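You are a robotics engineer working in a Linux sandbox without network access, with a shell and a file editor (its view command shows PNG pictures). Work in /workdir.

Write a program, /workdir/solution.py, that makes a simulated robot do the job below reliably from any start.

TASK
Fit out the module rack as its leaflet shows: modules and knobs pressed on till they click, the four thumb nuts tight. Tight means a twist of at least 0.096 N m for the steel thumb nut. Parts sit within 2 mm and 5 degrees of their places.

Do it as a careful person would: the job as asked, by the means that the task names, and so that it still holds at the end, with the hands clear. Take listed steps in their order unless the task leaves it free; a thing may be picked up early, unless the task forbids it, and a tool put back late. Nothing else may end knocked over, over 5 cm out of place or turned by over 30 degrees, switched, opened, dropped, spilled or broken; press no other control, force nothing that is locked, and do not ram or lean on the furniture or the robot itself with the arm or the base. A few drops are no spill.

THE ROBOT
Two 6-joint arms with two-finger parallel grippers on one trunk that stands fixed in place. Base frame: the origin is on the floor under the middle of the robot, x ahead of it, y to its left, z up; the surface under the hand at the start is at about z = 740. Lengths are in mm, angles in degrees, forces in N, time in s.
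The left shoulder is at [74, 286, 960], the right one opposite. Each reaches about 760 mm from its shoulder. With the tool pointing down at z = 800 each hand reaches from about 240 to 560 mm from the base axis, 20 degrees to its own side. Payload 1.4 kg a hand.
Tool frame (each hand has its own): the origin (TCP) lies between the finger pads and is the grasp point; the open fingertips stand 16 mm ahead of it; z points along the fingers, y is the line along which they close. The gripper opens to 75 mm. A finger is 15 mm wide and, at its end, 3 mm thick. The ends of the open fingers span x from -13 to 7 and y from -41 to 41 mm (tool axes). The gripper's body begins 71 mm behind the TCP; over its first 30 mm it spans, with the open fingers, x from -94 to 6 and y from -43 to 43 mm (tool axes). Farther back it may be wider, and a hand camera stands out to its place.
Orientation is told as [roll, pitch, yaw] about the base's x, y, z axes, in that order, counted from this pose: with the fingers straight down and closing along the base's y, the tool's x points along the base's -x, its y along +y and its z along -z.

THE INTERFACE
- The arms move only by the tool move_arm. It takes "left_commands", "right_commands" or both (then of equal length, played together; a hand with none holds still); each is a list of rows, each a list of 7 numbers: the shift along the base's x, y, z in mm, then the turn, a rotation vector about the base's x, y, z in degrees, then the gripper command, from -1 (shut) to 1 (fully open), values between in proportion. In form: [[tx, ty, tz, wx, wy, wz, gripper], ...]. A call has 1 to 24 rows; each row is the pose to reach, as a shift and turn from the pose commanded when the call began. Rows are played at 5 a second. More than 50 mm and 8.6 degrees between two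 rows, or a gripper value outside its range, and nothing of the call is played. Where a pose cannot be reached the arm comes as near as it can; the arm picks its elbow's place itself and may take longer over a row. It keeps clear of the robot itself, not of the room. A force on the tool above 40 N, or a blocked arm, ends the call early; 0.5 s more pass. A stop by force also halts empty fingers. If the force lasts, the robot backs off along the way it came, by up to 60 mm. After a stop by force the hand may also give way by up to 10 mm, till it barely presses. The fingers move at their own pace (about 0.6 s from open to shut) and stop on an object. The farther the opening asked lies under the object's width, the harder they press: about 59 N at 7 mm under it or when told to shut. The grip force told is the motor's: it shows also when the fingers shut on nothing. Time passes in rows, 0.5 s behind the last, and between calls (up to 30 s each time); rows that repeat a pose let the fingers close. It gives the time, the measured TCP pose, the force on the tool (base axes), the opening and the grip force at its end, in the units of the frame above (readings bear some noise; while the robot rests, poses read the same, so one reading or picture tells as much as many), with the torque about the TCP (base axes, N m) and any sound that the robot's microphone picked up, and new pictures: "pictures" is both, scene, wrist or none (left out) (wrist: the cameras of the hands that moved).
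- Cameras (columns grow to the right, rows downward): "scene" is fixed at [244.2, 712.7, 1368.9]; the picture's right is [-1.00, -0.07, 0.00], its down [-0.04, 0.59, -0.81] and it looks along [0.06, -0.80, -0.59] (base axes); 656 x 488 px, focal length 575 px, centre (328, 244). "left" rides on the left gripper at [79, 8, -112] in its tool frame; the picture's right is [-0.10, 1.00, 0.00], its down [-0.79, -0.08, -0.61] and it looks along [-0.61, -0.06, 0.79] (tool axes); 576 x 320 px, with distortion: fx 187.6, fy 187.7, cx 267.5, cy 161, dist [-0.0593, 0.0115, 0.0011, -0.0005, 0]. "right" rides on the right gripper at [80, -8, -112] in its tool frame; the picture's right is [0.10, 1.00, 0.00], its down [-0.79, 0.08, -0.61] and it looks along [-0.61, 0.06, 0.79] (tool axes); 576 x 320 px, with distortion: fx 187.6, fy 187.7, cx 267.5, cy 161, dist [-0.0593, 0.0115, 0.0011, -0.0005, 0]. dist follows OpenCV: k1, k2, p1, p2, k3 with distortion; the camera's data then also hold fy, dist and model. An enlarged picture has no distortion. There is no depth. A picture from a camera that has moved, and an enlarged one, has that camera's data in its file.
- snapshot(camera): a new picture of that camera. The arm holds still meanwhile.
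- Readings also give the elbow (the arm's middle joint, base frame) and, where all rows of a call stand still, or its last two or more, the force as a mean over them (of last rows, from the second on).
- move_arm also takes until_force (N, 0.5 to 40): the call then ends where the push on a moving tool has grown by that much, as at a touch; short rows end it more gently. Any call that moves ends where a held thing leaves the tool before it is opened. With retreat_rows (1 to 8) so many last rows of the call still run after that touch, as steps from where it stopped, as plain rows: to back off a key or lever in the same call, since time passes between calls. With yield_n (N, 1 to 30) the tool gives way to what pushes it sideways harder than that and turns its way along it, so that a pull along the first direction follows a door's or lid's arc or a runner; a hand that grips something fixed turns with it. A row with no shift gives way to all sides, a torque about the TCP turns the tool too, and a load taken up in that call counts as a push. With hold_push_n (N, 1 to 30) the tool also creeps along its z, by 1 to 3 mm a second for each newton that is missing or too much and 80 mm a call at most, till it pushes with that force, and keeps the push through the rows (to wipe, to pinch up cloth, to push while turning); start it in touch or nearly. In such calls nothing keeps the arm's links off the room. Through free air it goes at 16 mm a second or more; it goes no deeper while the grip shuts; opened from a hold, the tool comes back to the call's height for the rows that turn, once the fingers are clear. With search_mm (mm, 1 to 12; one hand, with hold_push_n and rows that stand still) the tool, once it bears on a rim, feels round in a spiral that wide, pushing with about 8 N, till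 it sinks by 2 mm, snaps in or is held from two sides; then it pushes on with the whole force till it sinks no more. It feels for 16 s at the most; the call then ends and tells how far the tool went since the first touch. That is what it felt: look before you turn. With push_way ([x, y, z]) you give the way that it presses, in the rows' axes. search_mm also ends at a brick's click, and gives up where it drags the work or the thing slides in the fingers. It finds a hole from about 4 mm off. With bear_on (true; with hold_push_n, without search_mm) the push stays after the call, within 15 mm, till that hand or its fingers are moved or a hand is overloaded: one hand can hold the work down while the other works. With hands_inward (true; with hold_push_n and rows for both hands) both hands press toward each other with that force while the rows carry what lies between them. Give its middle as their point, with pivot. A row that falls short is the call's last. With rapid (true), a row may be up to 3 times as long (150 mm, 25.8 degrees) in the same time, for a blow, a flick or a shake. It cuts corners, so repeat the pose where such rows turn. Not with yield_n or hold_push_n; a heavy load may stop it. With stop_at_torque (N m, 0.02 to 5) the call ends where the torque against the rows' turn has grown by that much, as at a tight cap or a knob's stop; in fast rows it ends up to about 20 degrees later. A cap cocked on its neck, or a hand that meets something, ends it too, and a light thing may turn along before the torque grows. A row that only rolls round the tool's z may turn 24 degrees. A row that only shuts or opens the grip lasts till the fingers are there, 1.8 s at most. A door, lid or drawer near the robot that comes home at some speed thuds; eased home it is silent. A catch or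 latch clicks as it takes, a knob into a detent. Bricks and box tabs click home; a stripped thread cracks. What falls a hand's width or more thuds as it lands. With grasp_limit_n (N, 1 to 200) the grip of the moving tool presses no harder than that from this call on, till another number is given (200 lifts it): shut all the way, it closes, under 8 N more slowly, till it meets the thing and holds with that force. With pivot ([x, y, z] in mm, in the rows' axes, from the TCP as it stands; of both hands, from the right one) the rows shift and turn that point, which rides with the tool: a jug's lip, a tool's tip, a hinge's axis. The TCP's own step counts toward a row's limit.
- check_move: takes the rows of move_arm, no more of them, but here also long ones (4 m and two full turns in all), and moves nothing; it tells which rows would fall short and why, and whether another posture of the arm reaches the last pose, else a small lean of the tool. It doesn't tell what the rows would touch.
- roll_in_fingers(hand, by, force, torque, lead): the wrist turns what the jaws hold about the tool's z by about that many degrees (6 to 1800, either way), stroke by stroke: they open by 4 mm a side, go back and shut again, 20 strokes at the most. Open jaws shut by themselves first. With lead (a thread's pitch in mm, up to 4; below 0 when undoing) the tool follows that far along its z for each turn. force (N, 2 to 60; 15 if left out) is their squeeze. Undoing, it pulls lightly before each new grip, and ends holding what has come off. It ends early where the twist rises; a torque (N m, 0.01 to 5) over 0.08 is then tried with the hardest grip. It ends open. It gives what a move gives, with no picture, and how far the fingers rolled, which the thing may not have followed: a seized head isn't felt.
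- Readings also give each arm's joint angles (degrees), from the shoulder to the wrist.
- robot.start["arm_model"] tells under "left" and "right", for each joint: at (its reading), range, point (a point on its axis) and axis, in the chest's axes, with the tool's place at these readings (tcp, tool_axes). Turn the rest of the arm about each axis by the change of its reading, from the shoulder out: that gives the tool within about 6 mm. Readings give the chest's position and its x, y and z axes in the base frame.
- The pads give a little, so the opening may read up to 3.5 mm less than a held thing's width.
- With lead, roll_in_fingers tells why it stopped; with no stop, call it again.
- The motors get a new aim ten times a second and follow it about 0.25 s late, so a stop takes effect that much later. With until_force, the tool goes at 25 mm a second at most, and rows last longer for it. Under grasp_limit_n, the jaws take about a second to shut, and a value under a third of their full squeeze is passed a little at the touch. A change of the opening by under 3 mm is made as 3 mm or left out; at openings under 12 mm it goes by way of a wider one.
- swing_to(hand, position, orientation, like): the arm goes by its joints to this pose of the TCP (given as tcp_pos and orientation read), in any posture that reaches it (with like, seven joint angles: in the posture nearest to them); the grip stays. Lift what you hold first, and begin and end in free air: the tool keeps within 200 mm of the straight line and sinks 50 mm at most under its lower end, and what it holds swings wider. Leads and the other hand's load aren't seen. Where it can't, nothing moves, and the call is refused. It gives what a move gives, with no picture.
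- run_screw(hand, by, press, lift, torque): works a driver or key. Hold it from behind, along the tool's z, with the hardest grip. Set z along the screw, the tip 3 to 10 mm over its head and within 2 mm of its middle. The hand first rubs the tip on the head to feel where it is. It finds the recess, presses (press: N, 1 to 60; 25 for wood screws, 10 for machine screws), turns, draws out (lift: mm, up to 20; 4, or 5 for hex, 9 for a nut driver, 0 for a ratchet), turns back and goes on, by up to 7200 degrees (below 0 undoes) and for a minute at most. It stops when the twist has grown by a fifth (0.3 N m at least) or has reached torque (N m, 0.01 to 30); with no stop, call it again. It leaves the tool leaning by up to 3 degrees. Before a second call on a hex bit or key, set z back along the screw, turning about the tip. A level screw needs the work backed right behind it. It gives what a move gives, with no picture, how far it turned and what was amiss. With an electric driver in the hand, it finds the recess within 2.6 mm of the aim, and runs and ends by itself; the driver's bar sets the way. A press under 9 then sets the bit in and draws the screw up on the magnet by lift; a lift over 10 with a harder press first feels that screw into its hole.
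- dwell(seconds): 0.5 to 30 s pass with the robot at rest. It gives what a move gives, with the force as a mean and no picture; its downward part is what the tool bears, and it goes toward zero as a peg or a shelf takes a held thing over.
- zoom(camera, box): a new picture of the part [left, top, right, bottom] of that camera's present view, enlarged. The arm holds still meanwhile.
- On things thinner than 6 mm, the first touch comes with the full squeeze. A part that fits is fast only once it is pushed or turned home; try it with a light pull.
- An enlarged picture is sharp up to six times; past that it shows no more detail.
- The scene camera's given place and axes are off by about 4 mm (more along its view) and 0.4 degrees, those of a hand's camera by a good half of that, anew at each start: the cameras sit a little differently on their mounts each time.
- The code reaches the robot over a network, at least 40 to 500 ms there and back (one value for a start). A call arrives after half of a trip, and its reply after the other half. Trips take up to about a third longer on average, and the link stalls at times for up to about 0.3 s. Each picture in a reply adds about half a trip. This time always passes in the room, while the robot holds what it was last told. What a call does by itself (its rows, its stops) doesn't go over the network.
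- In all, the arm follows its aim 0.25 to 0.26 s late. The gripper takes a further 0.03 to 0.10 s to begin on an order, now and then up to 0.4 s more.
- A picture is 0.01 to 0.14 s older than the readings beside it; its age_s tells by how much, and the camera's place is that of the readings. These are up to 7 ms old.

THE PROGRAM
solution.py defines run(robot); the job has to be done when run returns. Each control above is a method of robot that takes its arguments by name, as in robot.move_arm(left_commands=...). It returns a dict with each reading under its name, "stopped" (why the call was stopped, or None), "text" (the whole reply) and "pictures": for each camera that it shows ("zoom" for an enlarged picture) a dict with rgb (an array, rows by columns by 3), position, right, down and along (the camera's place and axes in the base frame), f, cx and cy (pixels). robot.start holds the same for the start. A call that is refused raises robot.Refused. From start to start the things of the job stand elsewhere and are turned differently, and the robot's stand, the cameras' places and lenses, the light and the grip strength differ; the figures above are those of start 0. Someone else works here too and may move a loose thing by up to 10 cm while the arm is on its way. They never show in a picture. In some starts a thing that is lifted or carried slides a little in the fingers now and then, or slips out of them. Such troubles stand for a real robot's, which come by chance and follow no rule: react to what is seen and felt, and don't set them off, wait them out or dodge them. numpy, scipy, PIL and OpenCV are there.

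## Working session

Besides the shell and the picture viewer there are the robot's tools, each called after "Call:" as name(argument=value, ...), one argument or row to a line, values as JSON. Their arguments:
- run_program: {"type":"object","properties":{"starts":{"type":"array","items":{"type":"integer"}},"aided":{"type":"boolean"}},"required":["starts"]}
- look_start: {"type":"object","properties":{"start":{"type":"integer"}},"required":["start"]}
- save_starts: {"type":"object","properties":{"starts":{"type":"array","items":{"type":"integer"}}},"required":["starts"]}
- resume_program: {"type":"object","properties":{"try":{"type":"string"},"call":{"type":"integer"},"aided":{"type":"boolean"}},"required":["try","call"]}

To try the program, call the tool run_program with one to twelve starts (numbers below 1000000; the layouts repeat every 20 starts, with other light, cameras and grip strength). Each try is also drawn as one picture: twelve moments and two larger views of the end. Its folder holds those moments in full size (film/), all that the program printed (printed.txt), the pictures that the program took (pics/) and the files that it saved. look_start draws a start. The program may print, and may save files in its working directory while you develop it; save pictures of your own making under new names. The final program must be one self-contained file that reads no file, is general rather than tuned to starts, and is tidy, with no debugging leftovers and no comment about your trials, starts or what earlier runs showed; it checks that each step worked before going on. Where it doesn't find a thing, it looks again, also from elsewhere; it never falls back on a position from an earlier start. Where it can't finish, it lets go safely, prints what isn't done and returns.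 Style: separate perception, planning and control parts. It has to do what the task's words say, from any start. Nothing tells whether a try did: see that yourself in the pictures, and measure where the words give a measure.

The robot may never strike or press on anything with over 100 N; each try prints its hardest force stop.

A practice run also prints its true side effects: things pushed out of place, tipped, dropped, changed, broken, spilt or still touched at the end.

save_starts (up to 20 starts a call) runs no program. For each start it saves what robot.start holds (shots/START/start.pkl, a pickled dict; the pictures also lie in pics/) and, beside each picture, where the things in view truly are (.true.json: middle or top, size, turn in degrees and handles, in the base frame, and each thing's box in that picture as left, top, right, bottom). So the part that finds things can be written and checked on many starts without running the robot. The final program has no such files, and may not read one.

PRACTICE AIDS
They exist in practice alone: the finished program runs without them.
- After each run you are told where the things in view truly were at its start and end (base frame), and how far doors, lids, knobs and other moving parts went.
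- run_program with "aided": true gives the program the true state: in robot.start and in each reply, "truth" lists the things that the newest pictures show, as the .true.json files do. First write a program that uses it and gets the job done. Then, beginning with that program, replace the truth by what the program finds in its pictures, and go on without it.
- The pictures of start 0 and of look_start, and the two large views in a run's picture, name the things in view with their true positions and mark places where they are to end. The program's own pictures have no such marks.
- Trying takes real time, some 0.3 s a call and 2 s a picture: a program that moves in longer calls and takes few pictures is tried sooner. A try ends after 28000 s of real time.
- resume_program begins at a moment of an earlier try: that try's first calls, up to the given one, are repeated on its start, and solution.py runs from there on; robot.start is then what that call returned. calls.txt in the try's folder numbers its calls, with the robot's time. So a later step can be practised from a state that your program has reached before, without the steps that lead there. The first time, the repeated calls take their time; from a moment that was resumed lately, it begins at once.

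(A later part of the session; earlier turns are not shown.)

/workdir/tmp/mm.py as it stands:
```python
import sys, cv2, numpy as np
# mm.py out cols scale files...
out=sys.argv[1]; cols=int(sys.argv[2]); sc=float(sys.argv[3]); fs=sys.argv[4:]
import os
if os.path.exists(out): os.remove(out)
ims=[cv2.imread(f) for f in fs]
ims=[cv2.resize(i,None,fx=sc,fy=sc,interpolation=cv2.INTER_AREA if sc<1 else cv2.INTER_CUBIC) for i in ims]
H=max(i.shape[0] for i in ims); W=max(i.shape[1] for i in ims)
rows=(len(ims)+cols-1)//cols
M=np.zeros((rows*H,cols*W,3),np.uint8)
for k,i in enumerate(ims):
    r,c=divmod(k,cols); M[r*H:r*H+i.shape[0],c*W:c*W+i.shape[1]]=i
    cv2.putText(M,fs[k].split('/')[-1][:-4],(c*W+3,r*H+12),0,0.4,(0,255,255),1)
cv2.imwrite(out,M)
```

Call:
run_program(
  starts=[380,381,383,384,385,386,388,390,391,393,396,399],
)

```text
start 380: the program ran to its end; ended at 2592 s after 1137 calls; force stops 0; side effects: none; picture: runs/047_start380/film.png
truly, at the start (base frame, mm): red module middle [383.0, -289.0, 770.0], turned -109.0 degrees; large red knob middle [284.0, -206.0, 758.0], turned -75.0 degrees; small red knob middle [214.0, 119.0, 758.0], turned 132.0 degrees; steel thumb nut middle [256.0, 156.0, 756.0], turned -63.0 degrees; blue module middle [421.0, 140.0, 786.0], turned -90.0 degrees; large blue knob middle [297.0, 147.0, 758.0], turned 65.0 degrees; small blue knob middle [283.0, -324.0, 758.0], turned 140.0 degrees; steel thumb nut middle [253.0, 78.0, 756.0], turned -112.0 degrees; yellow module middle [421.0, -200.0, 786.0], turned -90.0 degrees; large yellow knob middle [288.0, -104.0, 758.0], turned 164.0 degrees; small yellow knob middle [291.0, -27.0, 758.0], turned -56.0 degrees; steel thumb nut middle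 [235.0, -85.0, 756.0], turned -152.0 degrees; green module middle [454.0, 242.0, 770.0], turned -28.0 degrees; large green knob middle [282.0, -271.0, 758.0], turned 132.0 degrees; small green knob middle [170.0, 267.0, 748.0], turned 85.0 degrees; steel thumb nut middle [226.0, -209.0, 756.0], turned 110.0 degrees
truly, at the end (base frame, mm): red module middle [411.0, 33.0, 799.0], turned -90.0 degrees; large red knob middle [385.0, 33.0, 826.0], turned -46.0 degrees; small red knob middle [457.0, 33.0, 826.0], turned -86.0 degrees; steel thumb nut middle [351.0, 33.0, 822.0], turned 81.0 degrees; blue module middle [411.0, -9.0, 799.0], turned -90.0 degrees; large blue knob middle [385.0, -9.0, 826.0], turned -1.0 degrees; small blue knob middle [457.0, -9.0, 826.0], turned 104.0 degrees; steel thumb nut middle [351.0, -9.0, 822.0], turned -30.0 degrees; yellow module middle [411.0, -51.0, 799.0], turned -90.0 degrees; large yellow knob middle [385.0, -51.0, 826.0], turned 19.0 degrees; small yellow knob middle [457.0, -51.0, 826.0], turned 83.0 degrees; steel thumb nut middle [351.0, -51.0, 822.0], turned 151.0 degrees; green module middle [411.0, -93.0, 799.0], turned -90.0 degrees; large green knob middle [385.0, -93.0, 826.0], turned -131.0 degrees; small green knob middle [457.0, -93.0, 826.0], turned -11.0 degrees; steel thumb nut middle [351.0, -93.0, 822.0], turned 47.0 degrees
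[916] Setback: the yellow small knob is not as it was last seen.
[981] Setback: the green small knob is not as it was last seen.
[998] Setback: the green small knob is not as it was last seen.
[1014] Setback: the green small knob is not as it was last seen.
[1021] Setback: the green small knob is not as it was last seen.
[1028] Setback: the green small knob is not as it was last seen.
[1039] Setback: the right arm stopped: row 3 (row 3: the arm would meet the robot's body; short by 15.0 mm and 1.0 degrees).
[1137] The rack is fitted out.

start 381: the program ran to its end; ended at 2121 s after 862 calls; force stops 0; side effects: none; picture: runs/047_start381/film.png
truly, at the start (base frame, mm): red module middle [471.0, -225.0, 786.0], turned -90.0 degrees; large red knob middle [356.0, -131.0, 758.0], turned 89.0 degrees; small red knob middle [311.0, -109.0, 758.0], turned 4.0 degrees; steel thumb nut middle [261.0, -27.0, 756.0], turned 92.0 degrees; blue module middle [471.0, 190.0, 786.0], turned -90.0 degrees; large blue knob middle [283.0, 202.0, 758.0], turned -172.0 degrees; small blue knob middle [342.0, -205.0, 758.0], turned 13.0 degrees; steel thumb nut middle [420.0, 143.0, 756.0], turned -105.0 degrees; yellow module middle [471.0, -150.0, 786.0], turned -90.0 degrees; large yellow knob middle [308.0, -17.0, 758.0], turned 152.0 degrees; small yellow knob middle [419.0, -102.0, 758.0], turned -37.0 degrees; steel thumb nut middle [358.0, -25.0, 756.0], turned -121.0 degrees; green module middle [471.0, 265.0, 786.0], turned -90.0 degrees; large green knob middle [224.0, -141.0, 753.0], turned -50.0 degrees; small green knob middle [388.0, 335.0, 758.0], turned 6.0 degrees; steel thumb nut middle [324.0, -168.0, 756.0], turned -155.0 degrees
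truly, at the end (base frame, mm): red module middle [461.0, 83.0, 799.0], turned -90.0 degrees; large red knob middle [435.0, 83.0, 826.0], turned 172.0 degrees; small red knob middle [507.0, 83.0, 826.0], turned 23.0 degrees; blue module middle [461.0, 41.0, 799.0], turned -90.0 degrees; small blue knob middle [507.0, 41.0, 826.0], turned 15.0 degrees; steel thumb nut middle [401.0, 41.0, 822.0], turned -104.0 degrees; yellow module middle [461.0, -1.0, 799.0], turned -90.0 degrees; large yellow knob middle [435.0, -1.0, 826.0], turned 104.0 degrees; small yellow knob middle [507.0, -1.0, 826.0], turned -83.0 degrees; steel thumb nut middle [401.0, 83.0, 822.0], turned 37.0 degrees; green module middle [461.0, -43.0, 799.0], turned -90.0 degrees; large green knob middle [435.0, -43.0, 826.0], turned -52.0 degrees; small green knob middle [507.0, -43.0, 826.0], turned -32.0 degrees; steel thumb nut middle [401.0, -43.0, 822.0], turned -114.0 degrees; tape tray middle [304.0, 475.0, 765.0], turned -90.0 degrees; folded teal t-shirt middle [415.0, -479.0, 769.0], turned -89.0 degrees
[59] Setback: the red module is not as it was last seen.
[862] The rack is fitted out.

start 383: the program ran to its end; ended at 1981 s after 910 calls; force stops 0; side effects: none; picture: runs/047_start383/film.png
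truly, at the start (base frame, mm): red module middle [473.0, -200.0, 770.0], turned -91.0 degrees; large red knob middle [303.0, 123.0, 758.0], turned -69.0 degrees; small red knob middle [231.0, 204.0, 758.0], turned -97.0 degrees; steel thumb nut middle [513.0, 160.0, 756.0], turned 35.0 degrees; blue module middle [421.0, 240.0, 786.0], turned -90.0 degrees; large blue knob middle [236.0, 270.0, 758.0], turned 90.0 degrees; small blue knob middle [205.0, -115.0, 758.0], turned 167.0 degrees; steel thumb nut middle [306.0, -112.0, 756.0], turned -105.0 degrees; yellow module middle [421.0, -100.0, 786.0], turned -90.0 degrees; large yellow knob middle [418.0, 196.0, 758.0], turned -93.0 degrees; small yellow knob middle [265.0, 219.0, 758.0], turned 148.0 degrees; steel thumb nut middle [209.0, 1.0, 756.0], turned -99.0 degrees; green module middle [304.0, 323.0, 770.0], turned 5.0 degrees; large green knob middle [279.0, -215.0, 758.0], turned 99.0 degrees; small green knob middle [459.0, 355.0, 758.0], turned -52.0 degrees; steel thumb nut middle [314.0, 77.0, 756.0], turned -78.0 degrees
truly, at the end (base frame, mm): red module middle [411.0, 133.0, 799.0], turned -90.0 degrees; large red knob middle [385.0, 133.0, 826.0], turned 78.0 degrees; small red knob middle [457.0, 133.0, 826.0], turned -165.0 degrees; steel thumb nut middle [351.0, 49.0, 822.0], turned -16.0 degrees; blue module middle [411.0, 91.0, 799.0], turned -90.0 degrees; small blue knob middle [457.0, 91.0, 826.0], turned -14.0 degrees; steel thumb nut middle [351.0, 91.0, 822.0], turned -92.0 degrees; yellow module middle [411.0, 49.0, 799.0], turned -90.0 degrees; large yellow knob middle [385.0, 49.0, 826.0], turned -180.0 degrees; small yellow knob middle [457.0, 49.0, 826.0], turned 55.0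 degrees; steel thumb nut middle [351.0, 7.0, 822.0], turned 37.0 degrees; green module middle [411.0, 7.0, 799.0], turned -90.0 degrees; large green knob middle [385.0, 7.0, 826.0], turned 13.0 degrees; small green knob middle [457.0, 7.0, 826.0], turned 180.0 degrees; steel thumb nut middle [351.0, 133.0, 822.0], turned 115.0 degrees; tape tray middle [254.0, 525.0, 765.0], turned -90.0 degrees
[910] The rack is fitted out.

start 384: the program ran to its end; ended at 2058 s after 979 calls; force stops 0; side effects: none; picture: runs/047_start384/film.png
truly, at the start (base frame, mm): red module middle [571.0, -225.0, 786.0], turned -90.0 degrees; large red knob middle [445.0, -172.0, 758.0], turned 114.0 degrees; small red knob middle [430.0, -34.0, 758.0], turned 125.0 degrees; steel thumb nut middle [394.0, 180.0, 756.0], turned -87.0 degrees; blue module middle [571.0, 190.0, 786.0], turned -90.0 degrees; large blue knob middle [384.0, 82.0, 758.0], turned -121.0 degrees; small blue knob middle [320.0, -240.0, 748.0], turned 91.0 degrees; steel thumb nut middle [387.0, 27.0, 756.0], turned 92.0 degrees; yellow module middle [571.0, -150.0, 786.0], turned -90.0 degrees; large yellow knob middle [440.0, 122.0, 758.0], turned 11.0 degrees; small yellow knob middle [453.0, 45.0, 758.0], turned -110.0 degrees; green module middle [518.0, 259.0, 770.0], turned 104.0 degrees; large green knob middle [326.0, -129.0, 753.0], turned 72.0 degrees; small green knob middle [339.0, 139.0, 758.0], turned 25.0 degrees; folded teal t-shirt middle [515.0, -479.0, 769.0], turned -89.0 degrees; grey project board middle [501.0, 20.0, 745.0], turned -90.0 degrees
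truly, at the end (base frame, mm): red module middle [561.0, 83.0, 799.0], turned -90.0 degrees; large red knob middle [535.0, 83.0, 826.0], turned 45.0 degrees; small red knob middle [607.0, 84.0, 826.0], turned -155.0 degrees; steel thumb nut middle [501.0, 83.0, 822.0], turned 24.0 degrees; blue module middle [561.0, 41.0, 799.0], turned -90.0 degrees; large blue knob middle [535.0, 41.0, 826.0], turned -148.0 degrees; small blue knob middle [607.0, 41.0, 826.0], turned -164.0 degrees; steel thumb nut middle [501.0, -1.0, 822.0], turned 47.0 degrees; yellow module middle [561.0, -1.0, 799.0], turned -90.0 degrees; large yellow knob middle [535.0, -1.0, 826.0], turned 82.0 degrees; small yellow knob middle [607.0, -1.0, 826.0], turned -132.0 degrees; steel thumb nut middle [501.0, -43.0, 822.0], turned -12.0 degrees; green module middle [561.0, -43.0, 799.0], turned -90.0 degrees; large green knob middle [535.0, -43.0, 826.0], turned -61.0 degrees; small green knob middle [607.0, -43.0, 826.0], turned 36.0 degrees; steel thumb nut middle [501.0, 41.0, 822.0], turned 33.0 degrees
[611] Setback: the fingers did not close on the thumb nut as planned.
[979] The rack is fitted out.

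start 385: the program ran to its end; ended at 2043 s after 974 calls; force stops 0; side effects: none; picture: runs/047_start385/film.png
truly, at the start (base frame, mm): red module middle [521.0, -225.0, 786.0], turned -90.0 degrees; large red knob middle [404.0, 86.0, 758.0], turned -73.0 degrees; small red knob middle [442.0, 141.0, 758.0], turned 112.0 degrees; steel thumb nut middle [318.0, 150.0, 756.0], turned 23.0 degrees; blue module middle [521.0, 190.0, 786.0], turned -90.0 degrees; large blue knob middle [400.0, 195.0, 758.0], turned -71.0 degrees; small blue knob middle [388.0, -251.0, 758.0], turned -154.0 degrees; steel thumb nut middle [332.0, 19.0, 756.0], turned -167.0 degrees; yellow module middle [521.0, -150.0, 786.0], turned -90.0 degrees; large yellow knob middle [314.0, -27.0, 758.0], turned 30.0 degrees; small yellow knob middle [382.0, -29.0, 758.0], turned 97.0 degrees; steel thumb nut middle [384.0, -77.0, 756.0], turned -105.0 degrees; green module middle [419.0, 276.0, 770.0], turned 98.0 degrees; large green knob middle [321.0, -231.0, 758.0], turned 33.0 degrees; small green knob middle [461.0, 339.0, 758.0], turned -49.0 degrees; steel thumb nut middle [404.0, 16.0, 756.0], turned 42.0 degrees
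truly, at the end (base frame, mm): red module middle [512.0, 83.0, 799.0], turned -90.0 degrees; large red knob middle [486.0, 84.0, 826.0], turned -99.0 degrees; small red knob middle [558.0, 83.0, 826.0], turned 144.0 degrees; steel thumb nut middle [452.0, 84.0, 822.0], turned -68.0 degrees; blue module middle [512.0, 41.0, 799.0], turned -90.0 degrees; large blue knob middle [486.0, 41.0, 826.0], turned 45.0 degrees; small blue knob middle [558.0, 41.0, 826.0], turned -45.0 degrees; steel thumb nut middle [451.0, 0.0, 822.0], turned -24.0 degrees; yellow module middle [511.0, -1.0, 799.0], turned -90.0 degrees; large yellow knob middle [485.0, 0.0, 826.0], turned -73.0 degrees; small yellow knob middle [557.0, -1.0, 826.0], turned 167.0 degrees; steel thumb nut middle [451.0, -42.0, 822.0], turned 35.0 degrees; green module middle [511.0, -43.0, 799.0], turned -90.0 degrees; large green knob middle [485.0, -43.0, 826.0], turned 107.0 degrees; small green knob middle [557.0, -43.0, 826.0], turned -167.0 degrees; steel thumb nut middle [452.0, 42.0, 822.0], turned 40.0 degrees
[974] The rack is fitted out.

start 386: the program ran to its end; ended at 2038 s after 943 calls; force stops 0; side effects: none; picture: runs/047_start386/film.png
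truly, at the start (base frame, mm): red module middle [399.0, -254.0, 770.0], turned -96.0 degrees; large red knob middle [266.0, -3.0, 758.0], turned -103.0 degrees; small red knob middle [359.0, -50.0, 758.0], turned 47.0 degrees; steel thumb nut middle [257.0, 89.0, 756.0], turned -78.0 degrees; blue module middle [469.0, 216.0, 770.0], turned 22.0 degrees; large blue knob middle [277.0, 129.0, 758.0], turned -82.0 degrees; small blue knob middle [248.0, -137.0, 758.0], turned -57.0 degrees; yellow module middle [471.0, -150.0, 786.0], turned -90.0 degrees; large yellow knob middle [304.0, 172.0, 758.0], turned -177.0 degrees; small yellow knob middle [351.0, -100.0, 758.0], turned -35.0 degrees; steel thumb nut middle [374.0, -157.0, 756.0], turned -21.0 degrees; green module middle [357.0, 290.0, 770.0], turned -174.0 degrees; large green knob middle [240.0, -206.0, 758.0], turned -175.0 degrees; small green knob middle [559.0, 308.0, 758.0], turned 51.0 degrees; steel thumb nut middle [470.0, -101.0, 756.0], turned 7.0 degrees; grey project board middle [401.0, 20.0, 745.0], turned -90.0 degrees
truly, at the end (base frame, mm): red module middle [461.0, 83.0, 799.0], turned -90.0 degrees; large red knob middle [435.0, 83.0, 826.0], turned 25.0 degrees; small red knob middle [507.0, 83.0, 826.0], turned 32.0 degrees; steel thumb nut middle [401.0, 83.0, 822.0], turned -72.0 degrees; blue module middle [461.0, 41.0, 799.0], turned -90.0 degrees; large blue knob middle [435.0, 41.0, 826.0], turned -35.0 degrees; small blue knob middle [507.0, 41.0, 826.0], turned 36.0 degrees; steel thumb nut middle [401.0, -1.0, 822.0], turned 77.0 degrees; yellow module middle [461.0, -1.0, 799.0], turned -90.0 degrees; large yellow knob middle [435.0, -1.0, 826.0], turned -58.0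 degrees; small yellow knob middle [507.0, -1.0, 826.0], turned -54.0 degrees; steel thumb nut middle [401.0, 41.0, 822.0], turned -36.0 degrees; green module middle [461.0, -43.0, 799.0], turned -90.0 degrees; large green knob middle [435.0, -43.0, 826.0], turned -95.0 degrees; small green knob middle [507.0, -43.0, 826.0], turned -39.0 degrees; tape tray middle [304.0, 475.0, 765.0], turned -90.0 degrees
[943] The rack is fitted out.

start 388: the program ran to its end; ended at 2058 s after 924 calls; force stops 0; side effects: none; picture: runs/047_start388/film.png
truly, at the start (base frame, mm): red module middle [471.0, -125.0, 786.0], turned -90.0 degrees; large red knob middle [272.0, 99.0, 758.0], turned 11.0 degrees; small red knob middle [261.0, 217.0, 758.0], turned 54.0 degrees; steel thumb nut middle [341.0, 310.0, 756.0], turned 29.0 degrees; blue module middle [471.0, 290.0, 786.0], turned -90.0 degrees; large blue knob middle [279.0, 53.0, 758.0], turned -139.0 degrees; small blue knob middle [245.0, -27.0, 758.0], turned 87.0 degrees; steel thumb nut middle [407.0, 247.0, 756.0], turned 85.0 degrees; yellow module middle [390.0, -53.0, 770.0], turned -92.0 degrees; large yellow knob middle [325.0, 204.0, 758.0], turned 79.0 degrees; small yellow knob middle [273.0, 138.0, 758.0], turned -40.0 degrees; steel thumb nut middle [311.0, 108.0, 756.0], turned 8.0 degrees; green module middle [400.0, 373.0, 770.0], turned -83.0 degrees; small green knob middle [429.0, 448.0, 748.0], turned -167.0 degrees; steel thumb nut middle [524.0, -45.0, 756.0], turned -138.0 degrees; grey project board middle [401.0, 120.0, 745.0], turned -90.0 degrees
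truly, at the end (base frame, mm): red module middle [461.0, 183.0, 799.0], turned -90.0 degrees; large red knob middle [435.0, 183.0, 826.0], turned 89.0 degrees; small red knob middle [507.0, 183.0, 826.0], turned 60.0 degrees; steel thumb nut middle [401.0, 183.0, 822.0], turned -79.0 degrees; blue module middle [461.0, 141.0, 799.0], turned -90.0 degrees; large blue knob middle [435.0, 141.0, 826.0], turned -77.0 degrees; small blue knob middle [507.0, 141.0, 826.0], turned 56.0 degrees; steel thumb nut middle [401.0, 141.0, 822.0], turned -35.0 degrees; yellow module middle [461.0, 99.0, 799.0], turned -90.0 degrees; large yellow knob middle [435.0, 99.0, 826.0], turned 17.0 degrees; small yellow knob middle [507.0, 99.0, 826.0], turned -6.0 degrees; steel thumb nut middle [401.0, 57.0, 822.0], turned 144.0 degrees; green module middle [461.0, 57.0, 799.0], turned -90.0 degrees; large green knob middle [435.0, 57.0, 826.0], turned -66.0 degrees; small green knob middle [507.0, 57.0, 826.0], turned 127.0 degrees; steel thumb nut middle [401.0, 99.0, 822.0], turned -76.0 degrees
[564] Setback: the thumb nut is not as it was last seen.
[924] The rack is fitted out.

start 390: the program ran to its end; ended at 2255 s after 1022 calls; force stops 0; side effects: none; picture: runs/047_start390/film.png
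truly, at the start (base frame, mm): red module middle [571.0, -275.0, 786.0], turned -90.0 degrees; large red knob middle [375.0, 129.0, 758.0], turned -85.0 degrees; small red knob middle [454.0, 151.0, 758.0], turned 30.0 degrees; steel thumb nut middle [389.0, 81.0, 756.0], turned -147.0 degrees; blue module middle [571.0, 140.0, 786.0], turned -90.0 degrees; large blue knob middle [461.0, 106.0, 758.0], turned -139.0 degrees; small blue knob middle [310.0, -63.0, 748.0], turned 90.0 degrees; steel thumb nut middle [427.0, -29.0, 756.0], turned -102.0 degrees; yellow module middle [571.0, -200.0, 786.0], turned -90.0 degrees; large yellow knob middle [427.0, 18.0, 758.0], turned 66.0 degrees; small yellow knob middle [437.0, -74.0, 758.0], turned -120.0 degrees; steel thumb nut middle [520.0, 94.0, 756.0], turned -164.0 degrees; green module middle [502.0, 236.0, 770.0], turned 92.0 degrees; large green knob middle [311.0, -279.0, 751.0], turned -85.0 degrees; small green knob middle [356.0, 286.0, 758.0], turned -115.0 degrees; steel thumb nut middle [448.0, -188.0, 756.0], turned 78.0 degrees
truly, at the end (base frame, mm): red module middle [560.0, 33.0, 799.0], turned -90.0 degrees; large red knob middle [534.0, 33.0, 826.0], turned -4.0 degrees; small red knob middle [606.0, 33.0, 826.0], turned 52.0 degrees; steel thumb nut middle [500.0, 33.0, 822.0], turned -47.0 degrees; blue module middle [560.0, -9.0, 799.0], turned -90.0 degrees; large blue knob middle [534.0, -9.0, 826.0], turned 155.0 degrees; small blue knob middle [606.0, -9.0, 826.0], turned -26.0 degrees; steel thumb nut middle [500.0, -9.0, 822.0], turned -106.0 degrees; yellow module middle [560.0, -51.0, 799.0], turned -90.0 degrees; large yellow knob middle [534.0, -51.0, 826.0], turned 1.0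 degrees; small yellow knob middle [606.0, -51.0, 826.0], turned -31.0 degrees; steel thumb nut middle [500.0, -51.0, 822.0], turned -98.0 degrees; green module middle [560.0, -93.0, 799.0], turned -90.0 degrees; large green knob middle [534.0, -93.0, 826.0], turned -33.0 degrees; small green knob middle [606.0, -93.0, 826.0], turned -174.0 degrees; steel thumb nut middle [500.0, -93.0, 822.0], turned -136.0 degrees
[378] Setback: the right arm does not reach that pose.
[790] Setback: the green large knob has shifted in the fingers.
[1022] The rack is fitted out.

start 391: the program ran to its end; ended at 2275 s after 978 calls; force stops 0; side effects: none; picture: runs/047_start391/film.png
truly, at the start (base frame, mm): red module middle [521.0, -325.0, 786.0], turned -90.0 degrees; large red knob middle [318.0, -180.0, 758.0], turned -84.0 degrees; small red knob middle [613.0, -29.0, 758.0], turned -103.0 degrees; steel thumb nut middle [377.0, -144.0, 756.0], turned -104.0 degrees; blue module middle [521.0, 90.0, 786.0], turned -90.0 degrees; large blue knob middle [428.0, 113.0, 758.0], turned 80.0 degrees; small blue knob middle [298.0, -113.0, 758.0], turned -170.0 degrees; steel thumb nut middle [611.0, 26.0, 756.0], turned 170.0 degrees; yellow module middle [513.0, -222.0, 770.0], turned 85.0 degrees; large yellow knob middle [407.0, -208.0, 758.0], turned 29.0 degrees; small yellow knob middle [359.0, -248.0, 758.0], turned 147.0 degrees; steel thumb nut middle [361.0, 104.0, 756.0], turned -136.0 degrees; green module middle [568.0, 179.0, 770.0], turned 54.0 degrees; large green knob middle [366.0, -303.0, 758.0], turned 96.0 degrees; small green knob middle [271.0, 102.0, 748.0], turned 104.0 degrees; steel thumb nut middle [354.0, 0.0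, 756.0], turned -54.0 degrees
truly, at the end (base frame, mm): red module middle [478.0, -20.0, 799.0], turned -91.0 degrees; large red knob middle [452.0, -20.0, 826.0], turned 21.0 degrees; small red knob middle [524.0, -21.0, 826.0], turned -122.0 degrees; steel thumb nut middle [416.0, -145.0, 822.0], turned -9.0 degrees; blue module middle [477.0, -62.0, 799.0], turned -91.0 degrees; large blue knob middle [451.0, -62.0, 826.0], turned 66.0 degrees; small blue knob middle [523.0, -63.0, 826.0], turned 100.0 degrees; steel thumb nut middle [418.0, -19.0, 822.0], turned -124.0 degrees; yellow module middle [477.0, -104.0, 799.0], turned -91.0 degrees; large yellow knob middle [451.0, -104.0, 826.0], turned 124.0 degrees; small yellow knob middle [523.0, -105.0, 826.0], turned 91.0 degrees; steel thumb nut middle [417.0, -61.0, 822.0], turned -74.0 degrees; green module middle [476.0, -146.0, 799.0], turned -91.0 degrees; large green knob middle [450.0, -146.0, 826.0], turned -159.0 degrees; small green knob middle [522.0, -147.0, 826.0], turned -159.0 degrees; steel thumb nut middle [417.0, -103.0, 822.0], turned -173.0 degrees
[978] The rack is fitted out.

start 393: the program ran to its end; ended at 2337 s after 1102 calls; force stops 0; side effects: none; picture: runs/047_start393/film.png
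truly, at the start (base frame, mm): red module middle [521.0, -225.0, 786.0], turned -90.0 degrees; large red knob middle [406.0, 195.0, 758.0], turned -139.0 degrees; small red knob middle [408.0, 6.0, 758.0], turned -84.0 degrees; steel thumb nut middle [358.0, -1.0, 756.0], turned -5.0 degrees; blue module middle [521.0, 190.0, 786.0], turned -90.0 degrees; large blue knob middle [372.0, -107.0, 758.0], turned -127.0 degrees; small blue knob middle [265.0, -48.0, 748.0], turned -95.0 degrees; steel thumb nut middle [353.0, 131.0, 756.0], turned -26.0 degrees; yellow module middle [543.0, -127.0, 770.0], turned 92.0 degrees; large yellow knob middle [406.0, -154.0, 758.0], turned -108.0 degrees; small yellow knob middle [402.0, 85.0, 758.0], turned -63.0 degrees; steel thumb nut middle [627.0, -16.0, 749.0], turned 89.0 degrees; green module middle [619.0, 301.0, 770.0], turned -11.0 degrees; large green knob middle [408.0, -208.0, 758.0], turned -124.0 degrees; small green knob middle [397.0, 360.0, 748.0], turned 180.0 degrees; steel thumb nut middle [358.0, 183.0, 756.0], turned 59.0 degrees
truly, at the end (base frame, mm): red module middle [476.0, 87.0, 799.0], turned -89.0 degrees; large red knob middle [450.0, 87.0, 826.0], turned -99.0 degrees; small red knob middle [522.0, 89.0, 826.0], turned -125.0 degrees; steel thumb nut middle [418.0, 2.0, 822.0], turned 139.0 degrees; blue module middle [477.0, 45.0, 799.0], turned -88.0 degrees; large blue knob middle [451.0, 45.0, 826.0], turned -85.0 degrees; small blue knob middle [523.0, 47.0, 826.0], turned -136.0 degrees; steel thumb nut middle [417.0, 44.0, 822.0], turned 47.0 degrees; yellow module middle [478.0, 3.0, 799.0], turned -88.0 degrees; large yellow knob middle [452.0, 3.0, 826.0], turned 138.0 degrees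; small yellow knob middle [524.0, 5.0, 826.0], turned 32.0 degrees; steel thumb nut middle [419.0, -40.0, 822.0], turned 83.0 degrees; green module middle [479.0, -39.0, 799.0], turned -88.0 degrees; large green knob middle [453.0, -39.0, 826.0], turned 136.0 degrees; small green knob middle [525.0, -37.0, 826.0], turned 33.0 degrees; steel thumb nut middle [416.0, 86.0, 822.0], turned 8.0 degrees
[1027] Setback: the green small knob is not as it was last seen.
[1102] The rack is fitted out.

start 396: the program ran to its end; ended at 2294 s after 1035 calls; force stops 0; side effects: none; picture: runs/047_start396/film.png
truly, at the start (base frame, mm): red module middle [471.0, -317.0, 770.0], turned -91.0 degrees; large red knob middle [269.0, -53.0, 758.0], turned 124.0 degrees; small red knob middle [350.0, -37.0, 758.0], turned -123.0 degrees; steel thumb nut middle [263.0, 12.0, 756.0], turned -116.0 degrees; blue module middle [506.0, 141.0, 770.0], turned -93.0 degrees; large blue knob middle [286.0, 170.0, 758.0], turned 90.0 degrees; small blue knob middle [251.0, -230.0, 758.0], turned 60.0 degrees; steel thumb nut middle [280.0, -163.0, 756.0], turned 76.0 degrees; yellow module middle [471.0, -200.0, 786.0], turned -90.0 degrees; large yellow knob middle [338.0, 135.0, 758.0], turned 16.0 degrees; small yellow knob middle [305.0, -13.0, 758.0], turned -159.0 degrees; steel thumb nut middle [272.0, -113.0, 756.0], turned -152.0 degrees; green module middle [456.0, 219.0, 770.0], turned 100.0 degrees; large green knob middle [392.0, -253.0, 758.0], turned 28.0 degrees; small green knob middle [246.0, 85.0, 758.0], turned -39.0 degrees; grey project board middle [401.0, -30.0, 745.0], turned -90.0 degrees
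truly, at the end (base frame, mm): red module middle [422.0, 37.0, 799.0], turned -89.0 degrees; large red knob middle [396.0, 37.0, 826.0], turned 1.0 degrees; steel thumb nut middle [362.0, 36.0, 822.0], turned -105.0 degrees; blue module middle [423.0, -5.0, 799.0], turned -89.0 degrees; small blue knob middle [469.0, -4.0, 826.0], turned 6.0 degrees; steel thumb nut middle [363.0, -6.0, 822.0], turned 57.0 degrees; yellow module middle [424.0, -47.0, 799.0], turned -89.0 degrees; large yellow knob middle [398.0, -47.0, 826.0], turned -59.0 degrees; small yellow knob middle [470.0, -46.0, 826.0], turned -166.0 degrees; steel thumb nut middle [365.0, -90.0, 822.0], turned -61.0 degrees; green module middle [425.0, -89.0, 799.0], turned -89.0 degrees; large green knob middle [399.0, -89.0, 826.0], turned 14.0 degrees; small green knob middle [471.0, -88.0, 826.0], turned 155.0 degrees; steel thumb nut middle [364.0, -48.0, 822.0], turned 60.0 degrees; folded teal t-shirt middle [415.0, -529.0, 769.0], turned -89.0 degrees; cassette middle [456.0, 355.0, 775.0], turned 177.0 degrees
[1035] The rack is fitted out.

start 399: the program ran to its end; ended at 1947 s after 886 calls; force stops 0; side effects: none; picture: runs/047_start399/film.png
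truly, at the start (base frame, mm): red module middle [535.0, -364.0, 770.0], turned -87.0 degrees; large red knob middle [348.0, -256.0, 758.0], turned -26.0 degrees; small red knob middle [356.0, -13.0, 758.0], turned -9.0 degrees; steel thumb nut middle [468.0, 43.0, 756.0], turned -3.0 degrees; blue module middle [471.0, 90.0, 786.0], turned -90.0 degrees; large blue knob middle [303.0, 81.0, 758.0], turned -53.0 degrees; small blue knob middle [376.0, -297.0, 758.0], turned 130.0 degrees; steel thumb nut middle [557.0, -14.0, 756.0], turned 3.0 degrees; yellow module middle [471.0, -250.0, 786.0], turned -90.0 degrees; large yellow knob middle [315.0, 31.0, 758.0], turned 73.0 degrees; small yellow knob middle [309.0, -195.0, 758.0], turned 64.0 degrees; steel thumb nut middle [329.0, -151.0, 756.0], turned 36.0 degrees; green module middle [471.0, 165.0, 786.0], turned -90.0 degrees; large green knob middle [320.0, -362.0, 758.0], turned -13.0 degrees; small green knob middle [519.0, 209.0, 758.0], turned 169.0 degrees; steel thumb nut middle [357.0, 115.0, 756.0], turned 18.0 degrees
truly, at the end (base frame, mm): red module middle [425.0, -19.0, 799.0], turned -90.0 degrees; large red knob middle [399.0, -19.0, 826.0], turned -127.0 degrees; small red knob middle [471.0, -19.0, 826.0], turned 48.0 degrees; steel thumb nut middle [365.0, -61.0, 822.0], turned 67.0 degrees; blue module middle [425.0, -61.0, 799.0], turned -90.0 degrees; large blue knob middle [399.0, -61.0, 826.0], turned -14.0 degrees; small blue knob middle [471.0, -61.0, 826.0], turned 63.0 degrees; steel thumb nut middle [364.0, -103.0, 822.0], turned 18.0 degrees; yellow module middle [424.0, -103.0, 799.0], turned -91.0 degrees; large yellow knob middle [398.0, -103.0, 826.0], turned -81.0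 degrees; small yellow knob middle [470.0, -103.0, 826.0], turned 34.0 degrees; steel thumb nut middle [364.0, -145.0, 822.0], turned -104.0 degrees; green module middle [424.0, -145.0, 799.0], turned -90.0 degrees; large green knob middle [398.0, -145.0, 826.0], turned 82.0 degrees; small green knob middle [470.0, -145.0, 826.0], turned 133.0 degrees; steel thumb nut middle [365.0, -19.0, 822.0], turned 35.0 degrees
[886] The rack is fitted out.
```

```bash
cd /workdir; awk -F'[][]' '$2>=972 && $2<=1060' runs/047_start380/trace.txt | grep -v "NOPLAN" | grep -v "verdict.* 8 n" | cut -c1-170 | head -80; echo; awk -F'[][]' '$2>=600 && $2<=625' runs/047_start384/trace.txt | grep -v "NOPLAN" | cut -c1-170 | head -40
```

```text
[974]     see l f699 cam [ 0.  -0.2  0.  -0.  -0.1 -0.1] B0.73
[974]     verdict [-240.  297.   -2.] 12 n2 green small knob a90 0.48 0.07
[977]     see l f658 cam [-0.3  0.   0.1 -0.   0.  -0.1] B0.87
[977]     verdict [-240.  297.   -2.] 12 n3 green small knob a90 0.50 0.07
[977]  examined green small knob [-239.3  297.    -2.2] a90 0.57
[977]  PLAN green small knob via cost 12.9/3.9 left w16/32 yaw-6 tilt-22 roll0 -> [-145.  153.    2.] a20 yaw-95 tilt48 roll0 cpu 1
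[979]     see l f537 cam [ 0.5 -0.7 -0.3 -0.2 -0.2  0.1] B0.85 gsk0.74
[980]    go [-1.7  1.   0.8 -0.1  0.2 -0. ]
[981]     see l f737 cam [-0.5  0.  -0.1  0.   0.  -0. ] B0.85 gsk0.00
[981] PRINT Setback: the green small knob is not as it was last seen.
[984]     see l f675 cam [ 0.2  0.2 -0.1  0.1 -0.   0.1] B0.71
[984]     verdict [-239.  295.   -2.] 12 n1 green small knob a90 0.58 0.03
[986]     see l f664 cam [ 0.3 -0.1 -0.2 -0.  -0.1  0. ] B0.87
[986]     verdict [-239.  295.   -2.] 12 n2 green small knob a90 0.55 0.02
[988]     see l f656 cam [-0.2 -0.3  0.2 -0.   0.1  0.2] B0.85
[988]     verdict [-239.  295.   -2.] 12 n3 green small knob a90 0.53 0.03
[992]     see r f659 cam [0.  0.5 0.4 0.1 0.  0. ] B0.86
[992]     verdict [-239.  295.   -2.] 12 n3 green small knob a90 0.53 0.03
[992]  examined green small knob [-239.5  296.4   -2.3] a90 0.56
[992]  PLAN green small knob via cost 17.0/8.2 left w16/32 yaw-12 tilt-23 roll7 -> [-131.  133.    2.] a20 yaw-77 tilt48 roll0 cpu 1
[992]  SNATCH green small knob 8.22 None
[996]     see l f531 cam [ 0.4  0.2 -0.1  0.  -0.1  0. ] B0.86 gsk0.63
[997]    go [-0.  -0.9  0.7 -0.   0.3  0.1]
[998]     see l f737 cam [-0.6  0.  -0.1  0.   0.  -0. ] gsk0.08
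[998] PRINT Setback: the green small knob is not as it was last seen.
[1001]     see l f670 cam [ 0.5  0.1 -0.2  0.1 -0.1  0.2] B0.84
[1001]     verdict [-239.  298.   -2.] 12 n1 green small knob a89 0.54 0.00
[1005]     see r f714 cam [0.1 0.3 0.2 0.1 0.  0. ] B0.74
[1005]     verdict [-239.  298.   -2.] 12 n2 green small knob a90 0.57 0.03
[1010]     see l f659 cam [-0.1 -0.4  0.2 -0.1  0.1  0.1] B0.80
[1010]     verdict [-239.  298.   -2.] 12 n3 green small knob a90 0.57 0.06
[1010]  examined green small knob [-240.   296.5   -2.2] a90 0.63
[1010]  PLAN green small knob via cost 27.7/12.0 left w16/32 yaw-5 tilt-23 roll8 -> [-137.  229.    7.] a90 yaw100 tilt-22 roll0 cpu 2
[1010]  SNATCH green small knob 12.02 None
[1012]     see l f535 cam [ 0.4  0.2 -0.1  0.1 -0.1  0. ] B0.87 gsk0.61
[1013]    go [-1.2 -0.4 -0.2  0.3  0.   0.1]
[1014]     see l f737 cam [-0.4  0.  -0.1 -0.   0.   0. ] B0.87 gsk0.05
[1014] PRINT Setback: the green small knob is not as it was last seen.
[1017]     see l f707 cam [ 0.   0.2 -0.1  0.1 -0.1  0.2] B0.64
[1017]     verdict [-240.  298.   -2.] 12 n1 green small knob a90 0.60 0.11
[1017]  examined green small knob [-239.5  297.4   -2.2] a90 0.71
[1017]  PLAN green small knob via cost 32.9/17.3 left w16/32 yaw-13 tilt-24 roll7 -> [-103.  167.    7.] a90 yaw68 tilt-22 roll0 cpu 3
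[1017]  SNATCH green small knob 17.28 None
[1019]     see l f537 cam [ 0.4 -0.  -0.1 -0.  -0.1 -0. ] B0.86 gsk0.59
[1020]    go [-1.2  1.2 -0.6  0.2  0.3  0.1]
[1021]     see l f737 cam [-0.3  0.  -0.1 -0.   0.   0. ] gsk0.20
[1021] PRINT Setback: the green small knob is not as it was last seen.
[1024]     see l f686 cam [-0.   0.2 -0.1  0.   0.   0.1] B0.76
[1024]     verdict [-240.  298.   -2.] 12 n1 green small knob a89 0.65 0.17
[1024]  examined green small knob [-239.7  298.1   -2.1] a89 0.80
[1024]  PLAN green small knob via cost 36.8/21.2 left w16/32 yaw2 tilt-24 roll-7 -> [-127.  234.    7.] a90 yaw96 tilt-22 roll0 cpu 3
[1024]  SNATCH green small knob 21.22 None
[1026]     see l f531 cam [ 0.4 -0.9 -0.3 -0.2 -0.1  0. ] B0.84 gsk0.61
[1027]    go [-1.5  1.  -0.5  0.3  0.3  0.3]
[1028]     see l f737 cam [-0.6 -0.  -0.1  0.   0.  -0.2] B0.80 gsk0.11
[1028] PRINT Setback: the green small knob is not as it was last seen.
[1031]     see l f677 cam [-0.1 -0.4  0.1 -0.   0.   0.1] B0.74
[1031]     verdict [-240.  295.   -2.] 12 n1 green small knob a90 0.47 0.11
[1034]     see l f688 cam [ 0.1  0.1  0.1  0.  -0.  -0. ] B0.86
[1034]     verdict [-240.  295.   -2.] 12 n2 green small knob a90 0.52 0.11
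[1034]  examined green small knob [-239.5  296.8   -2.5] a90 0.63
[1034]  PLAN green small knob via cost 35.1/26.3 left w16/32 yaw-13 tilt-24 roll7 -> [-149.  116.    2.] a20 yaw-95 tilt48 roll0 cpu 3
[1034]  SNATCH green small knob 26.28 right cost 17.25 w16/28 yaw168 tilt46 roll-23
[1038]     see r f532 cam [-0.3  0.7  1.   0.   0.  -0. ] B0.77 gsk0.58
[1039]     ! {'right hand out of reach, approached as far as the arm can': "row 3 (row 3: the arm would meet the robot's body; short by 15.0 mm and 1.0 degrees)"}
[1039] PRINT Setback: the right arm stopped: row 3 (row 3: the arm would meet the robot's body; short by 15.0 mm and 1.0 degrees).
[1041]  PLAN green small knob via cost 35.5/27.0 left w16/32 yaw-5 tilt-26 roll8 -> [-131.  117.    2.] a20 yaw-104 tilt44 roll0 cpu 3
[1041]  SNATCH green small knob 27.00 None
[1046]     see l f540 cam [ 0.2  0.2  0.1  0.1 -0.   0. ] B0.87 gsk0.60
[1047]    go [-1.5 -0.4 -0.   0.   0.8 -0. ]
[1048]     see l f738 cam [-0.6  0.2 -0.   0.   0.   0. ] B0.86 gsk0.36
[1049]    go [-0.2 -0.7  0.  -0.1  0.  -0.1]
[1050]    dip [ 0.9  1.2  4.8  0.1 -0.1  0.2] F[1.8 0.5 7.9] Mz 0.0 op 31.6
[1051]    dip [ 1.9 -0.9  8.  -0.1  0.4  0.1] F[ 3.3  2.  15.4] Mz 0.1 op 31.5
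[1052]    dip [ 0.7 -0.5  7.   0.   0.3 -0.3] F[ 3.2  1.3 12.2] Mz 0.09 op 31.5
[1053]    dip [ 2.3  0.1  8.1  0.2  0.2 -0.2] F[ 4.2  0.1 14.1] Mz 0.02 op 31.5
[1054]    fingers F[ 3.7  0.8 10.2] Mz -0.04 op 14.4 moved [-2.9 -0.9 -2. ]
[1055]     see l f740 cam [ 0.8 -0.7  0.  -0.  -0.   0.1] gsk0.30 held [0. 0. 0. 0. 0. 0.]
[1057]     see l f740 cam [ 0.1  0.2 -0.   0.1 -0.  -0. ] B0.79 gsk0.09 held [0. 0. 0. 0. 0. 0.]
[1057]     find_held 0.65 [-4.6  0.3  0.7 -0.1 -1.5 -1.1]

[600]    go [ 1.   1.5  6.7  0.3 -0.6  0.1]
[601]    go [-2.4 -0.3 -7.6 -0.4  0.7 -0.2]
[602]    go [-2.6 -0.5 -3.7 -0.2  0.4  0. ]
[603]    go [ 2.2  2.2  6.9  0.4 -0.8  0.1]
[604]     see r f921 cam [ 0.3  0.2  0.4  0.  -0.1  0. ] R0.79 ym0.76 gm0.75 tn0.62 tn0.67 rsk0.83 ysk0.80
[604]    height 4.42
[605]    stroke F[-9.  -5.7  0.7] Mz 0.05 op 0.0 lag [ 4.3  1.  13.   0.3 -1.1  0.1]
[606]    fingers F[ 0.3 -0.5 -0.2] Mz -0.01 op 27.1 moved [3.  1.6 1.6]
[609]     see r f684 cam [-0.5  1.4  1.5  0.  -0.   0.1] R0.65 ym0.71 gm0.72 tn0.73 tn0.68 rsk0.75
[611]     see r f732 cam [-0.3 -0.3  0.6 -0.   0.1  0. ] R0.70 B0.85 bm0.72 ym0.79 gm0.72 tn0.69 tn0.76 tn0.74
[611]  RECHECKED thumb nut 5.45
[611] PRINT Setback: the fingers did not close on the thumb nut as planned.
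[611]  STROKES right 13 yaw119 tilt14 roll0 yaw-61 tilt14 roll0
[614]    go [-0.9 -1.4 -4.2 -0.   0.5  0. ]
[615]     see r f737 cam [-0.6 -0.6  0.3 -0.1 -0.1  0. ] R0.77 bm0.83 ym0.78 gm0.78 tn0.49 tn0.71 tn0.65 rsk0.84 ysk0.80
[615]    height 4.43
[616]    go [ 0.4 -1.2  1.3 -0.  -0.1 -0.1]
[617]    go [-1.8  0.7 -7.2 -0.5  0.7  0. ]
[618]    go [-1.7  0.5 -6.5 -0.4  0.6  0.1]
[619]    go [ 0.7 -0.3 -0.3  0.1 -0.1  0. ]
[620]     see r f930 cam [ 0.1 -0.1 -1.2 -0.1  0.1  0. ] R0.78 ym0.76 gm0.72 tn0.64 tn0.73 rsk0.84 ysk0.84
[620]    height 4.61
[621]    stroke F[-9.4 -6.6  1.1] Mz 0.05 op 17.8 lag [ 0.6 -0.6  2.5 -0.2 -0.  -0.1]
[623]    go [-0.1 -0.6  0.2  0.1  0.  -0.1]
[624]     see r f922 cam [ 0.2 -0.7  0.6 -0.  -0.1  0. ] R0.76 ym0.76 gm0.72 tn0.63 tn0.76 rsk0.84 ysk0.84
[624]    height 4.16
[625]    stroke F[-8.3 -5.9  0.4] Mz 0.1 op 18.2 lag [0.3 1.  1.7 0.2 0.  0. ]
```

```bash
cd /workdir; d=runs/047_start380; python3 tmp/mm.py tmp/a.png 2 1 $d/o0979.jpg $d/o0981.jpg $d/o0998.jpg $d/o1048.jpg $d/o1055.jpg $d/o1057.jpg 2>&1 | tail -1
```

```text
(no output)
```

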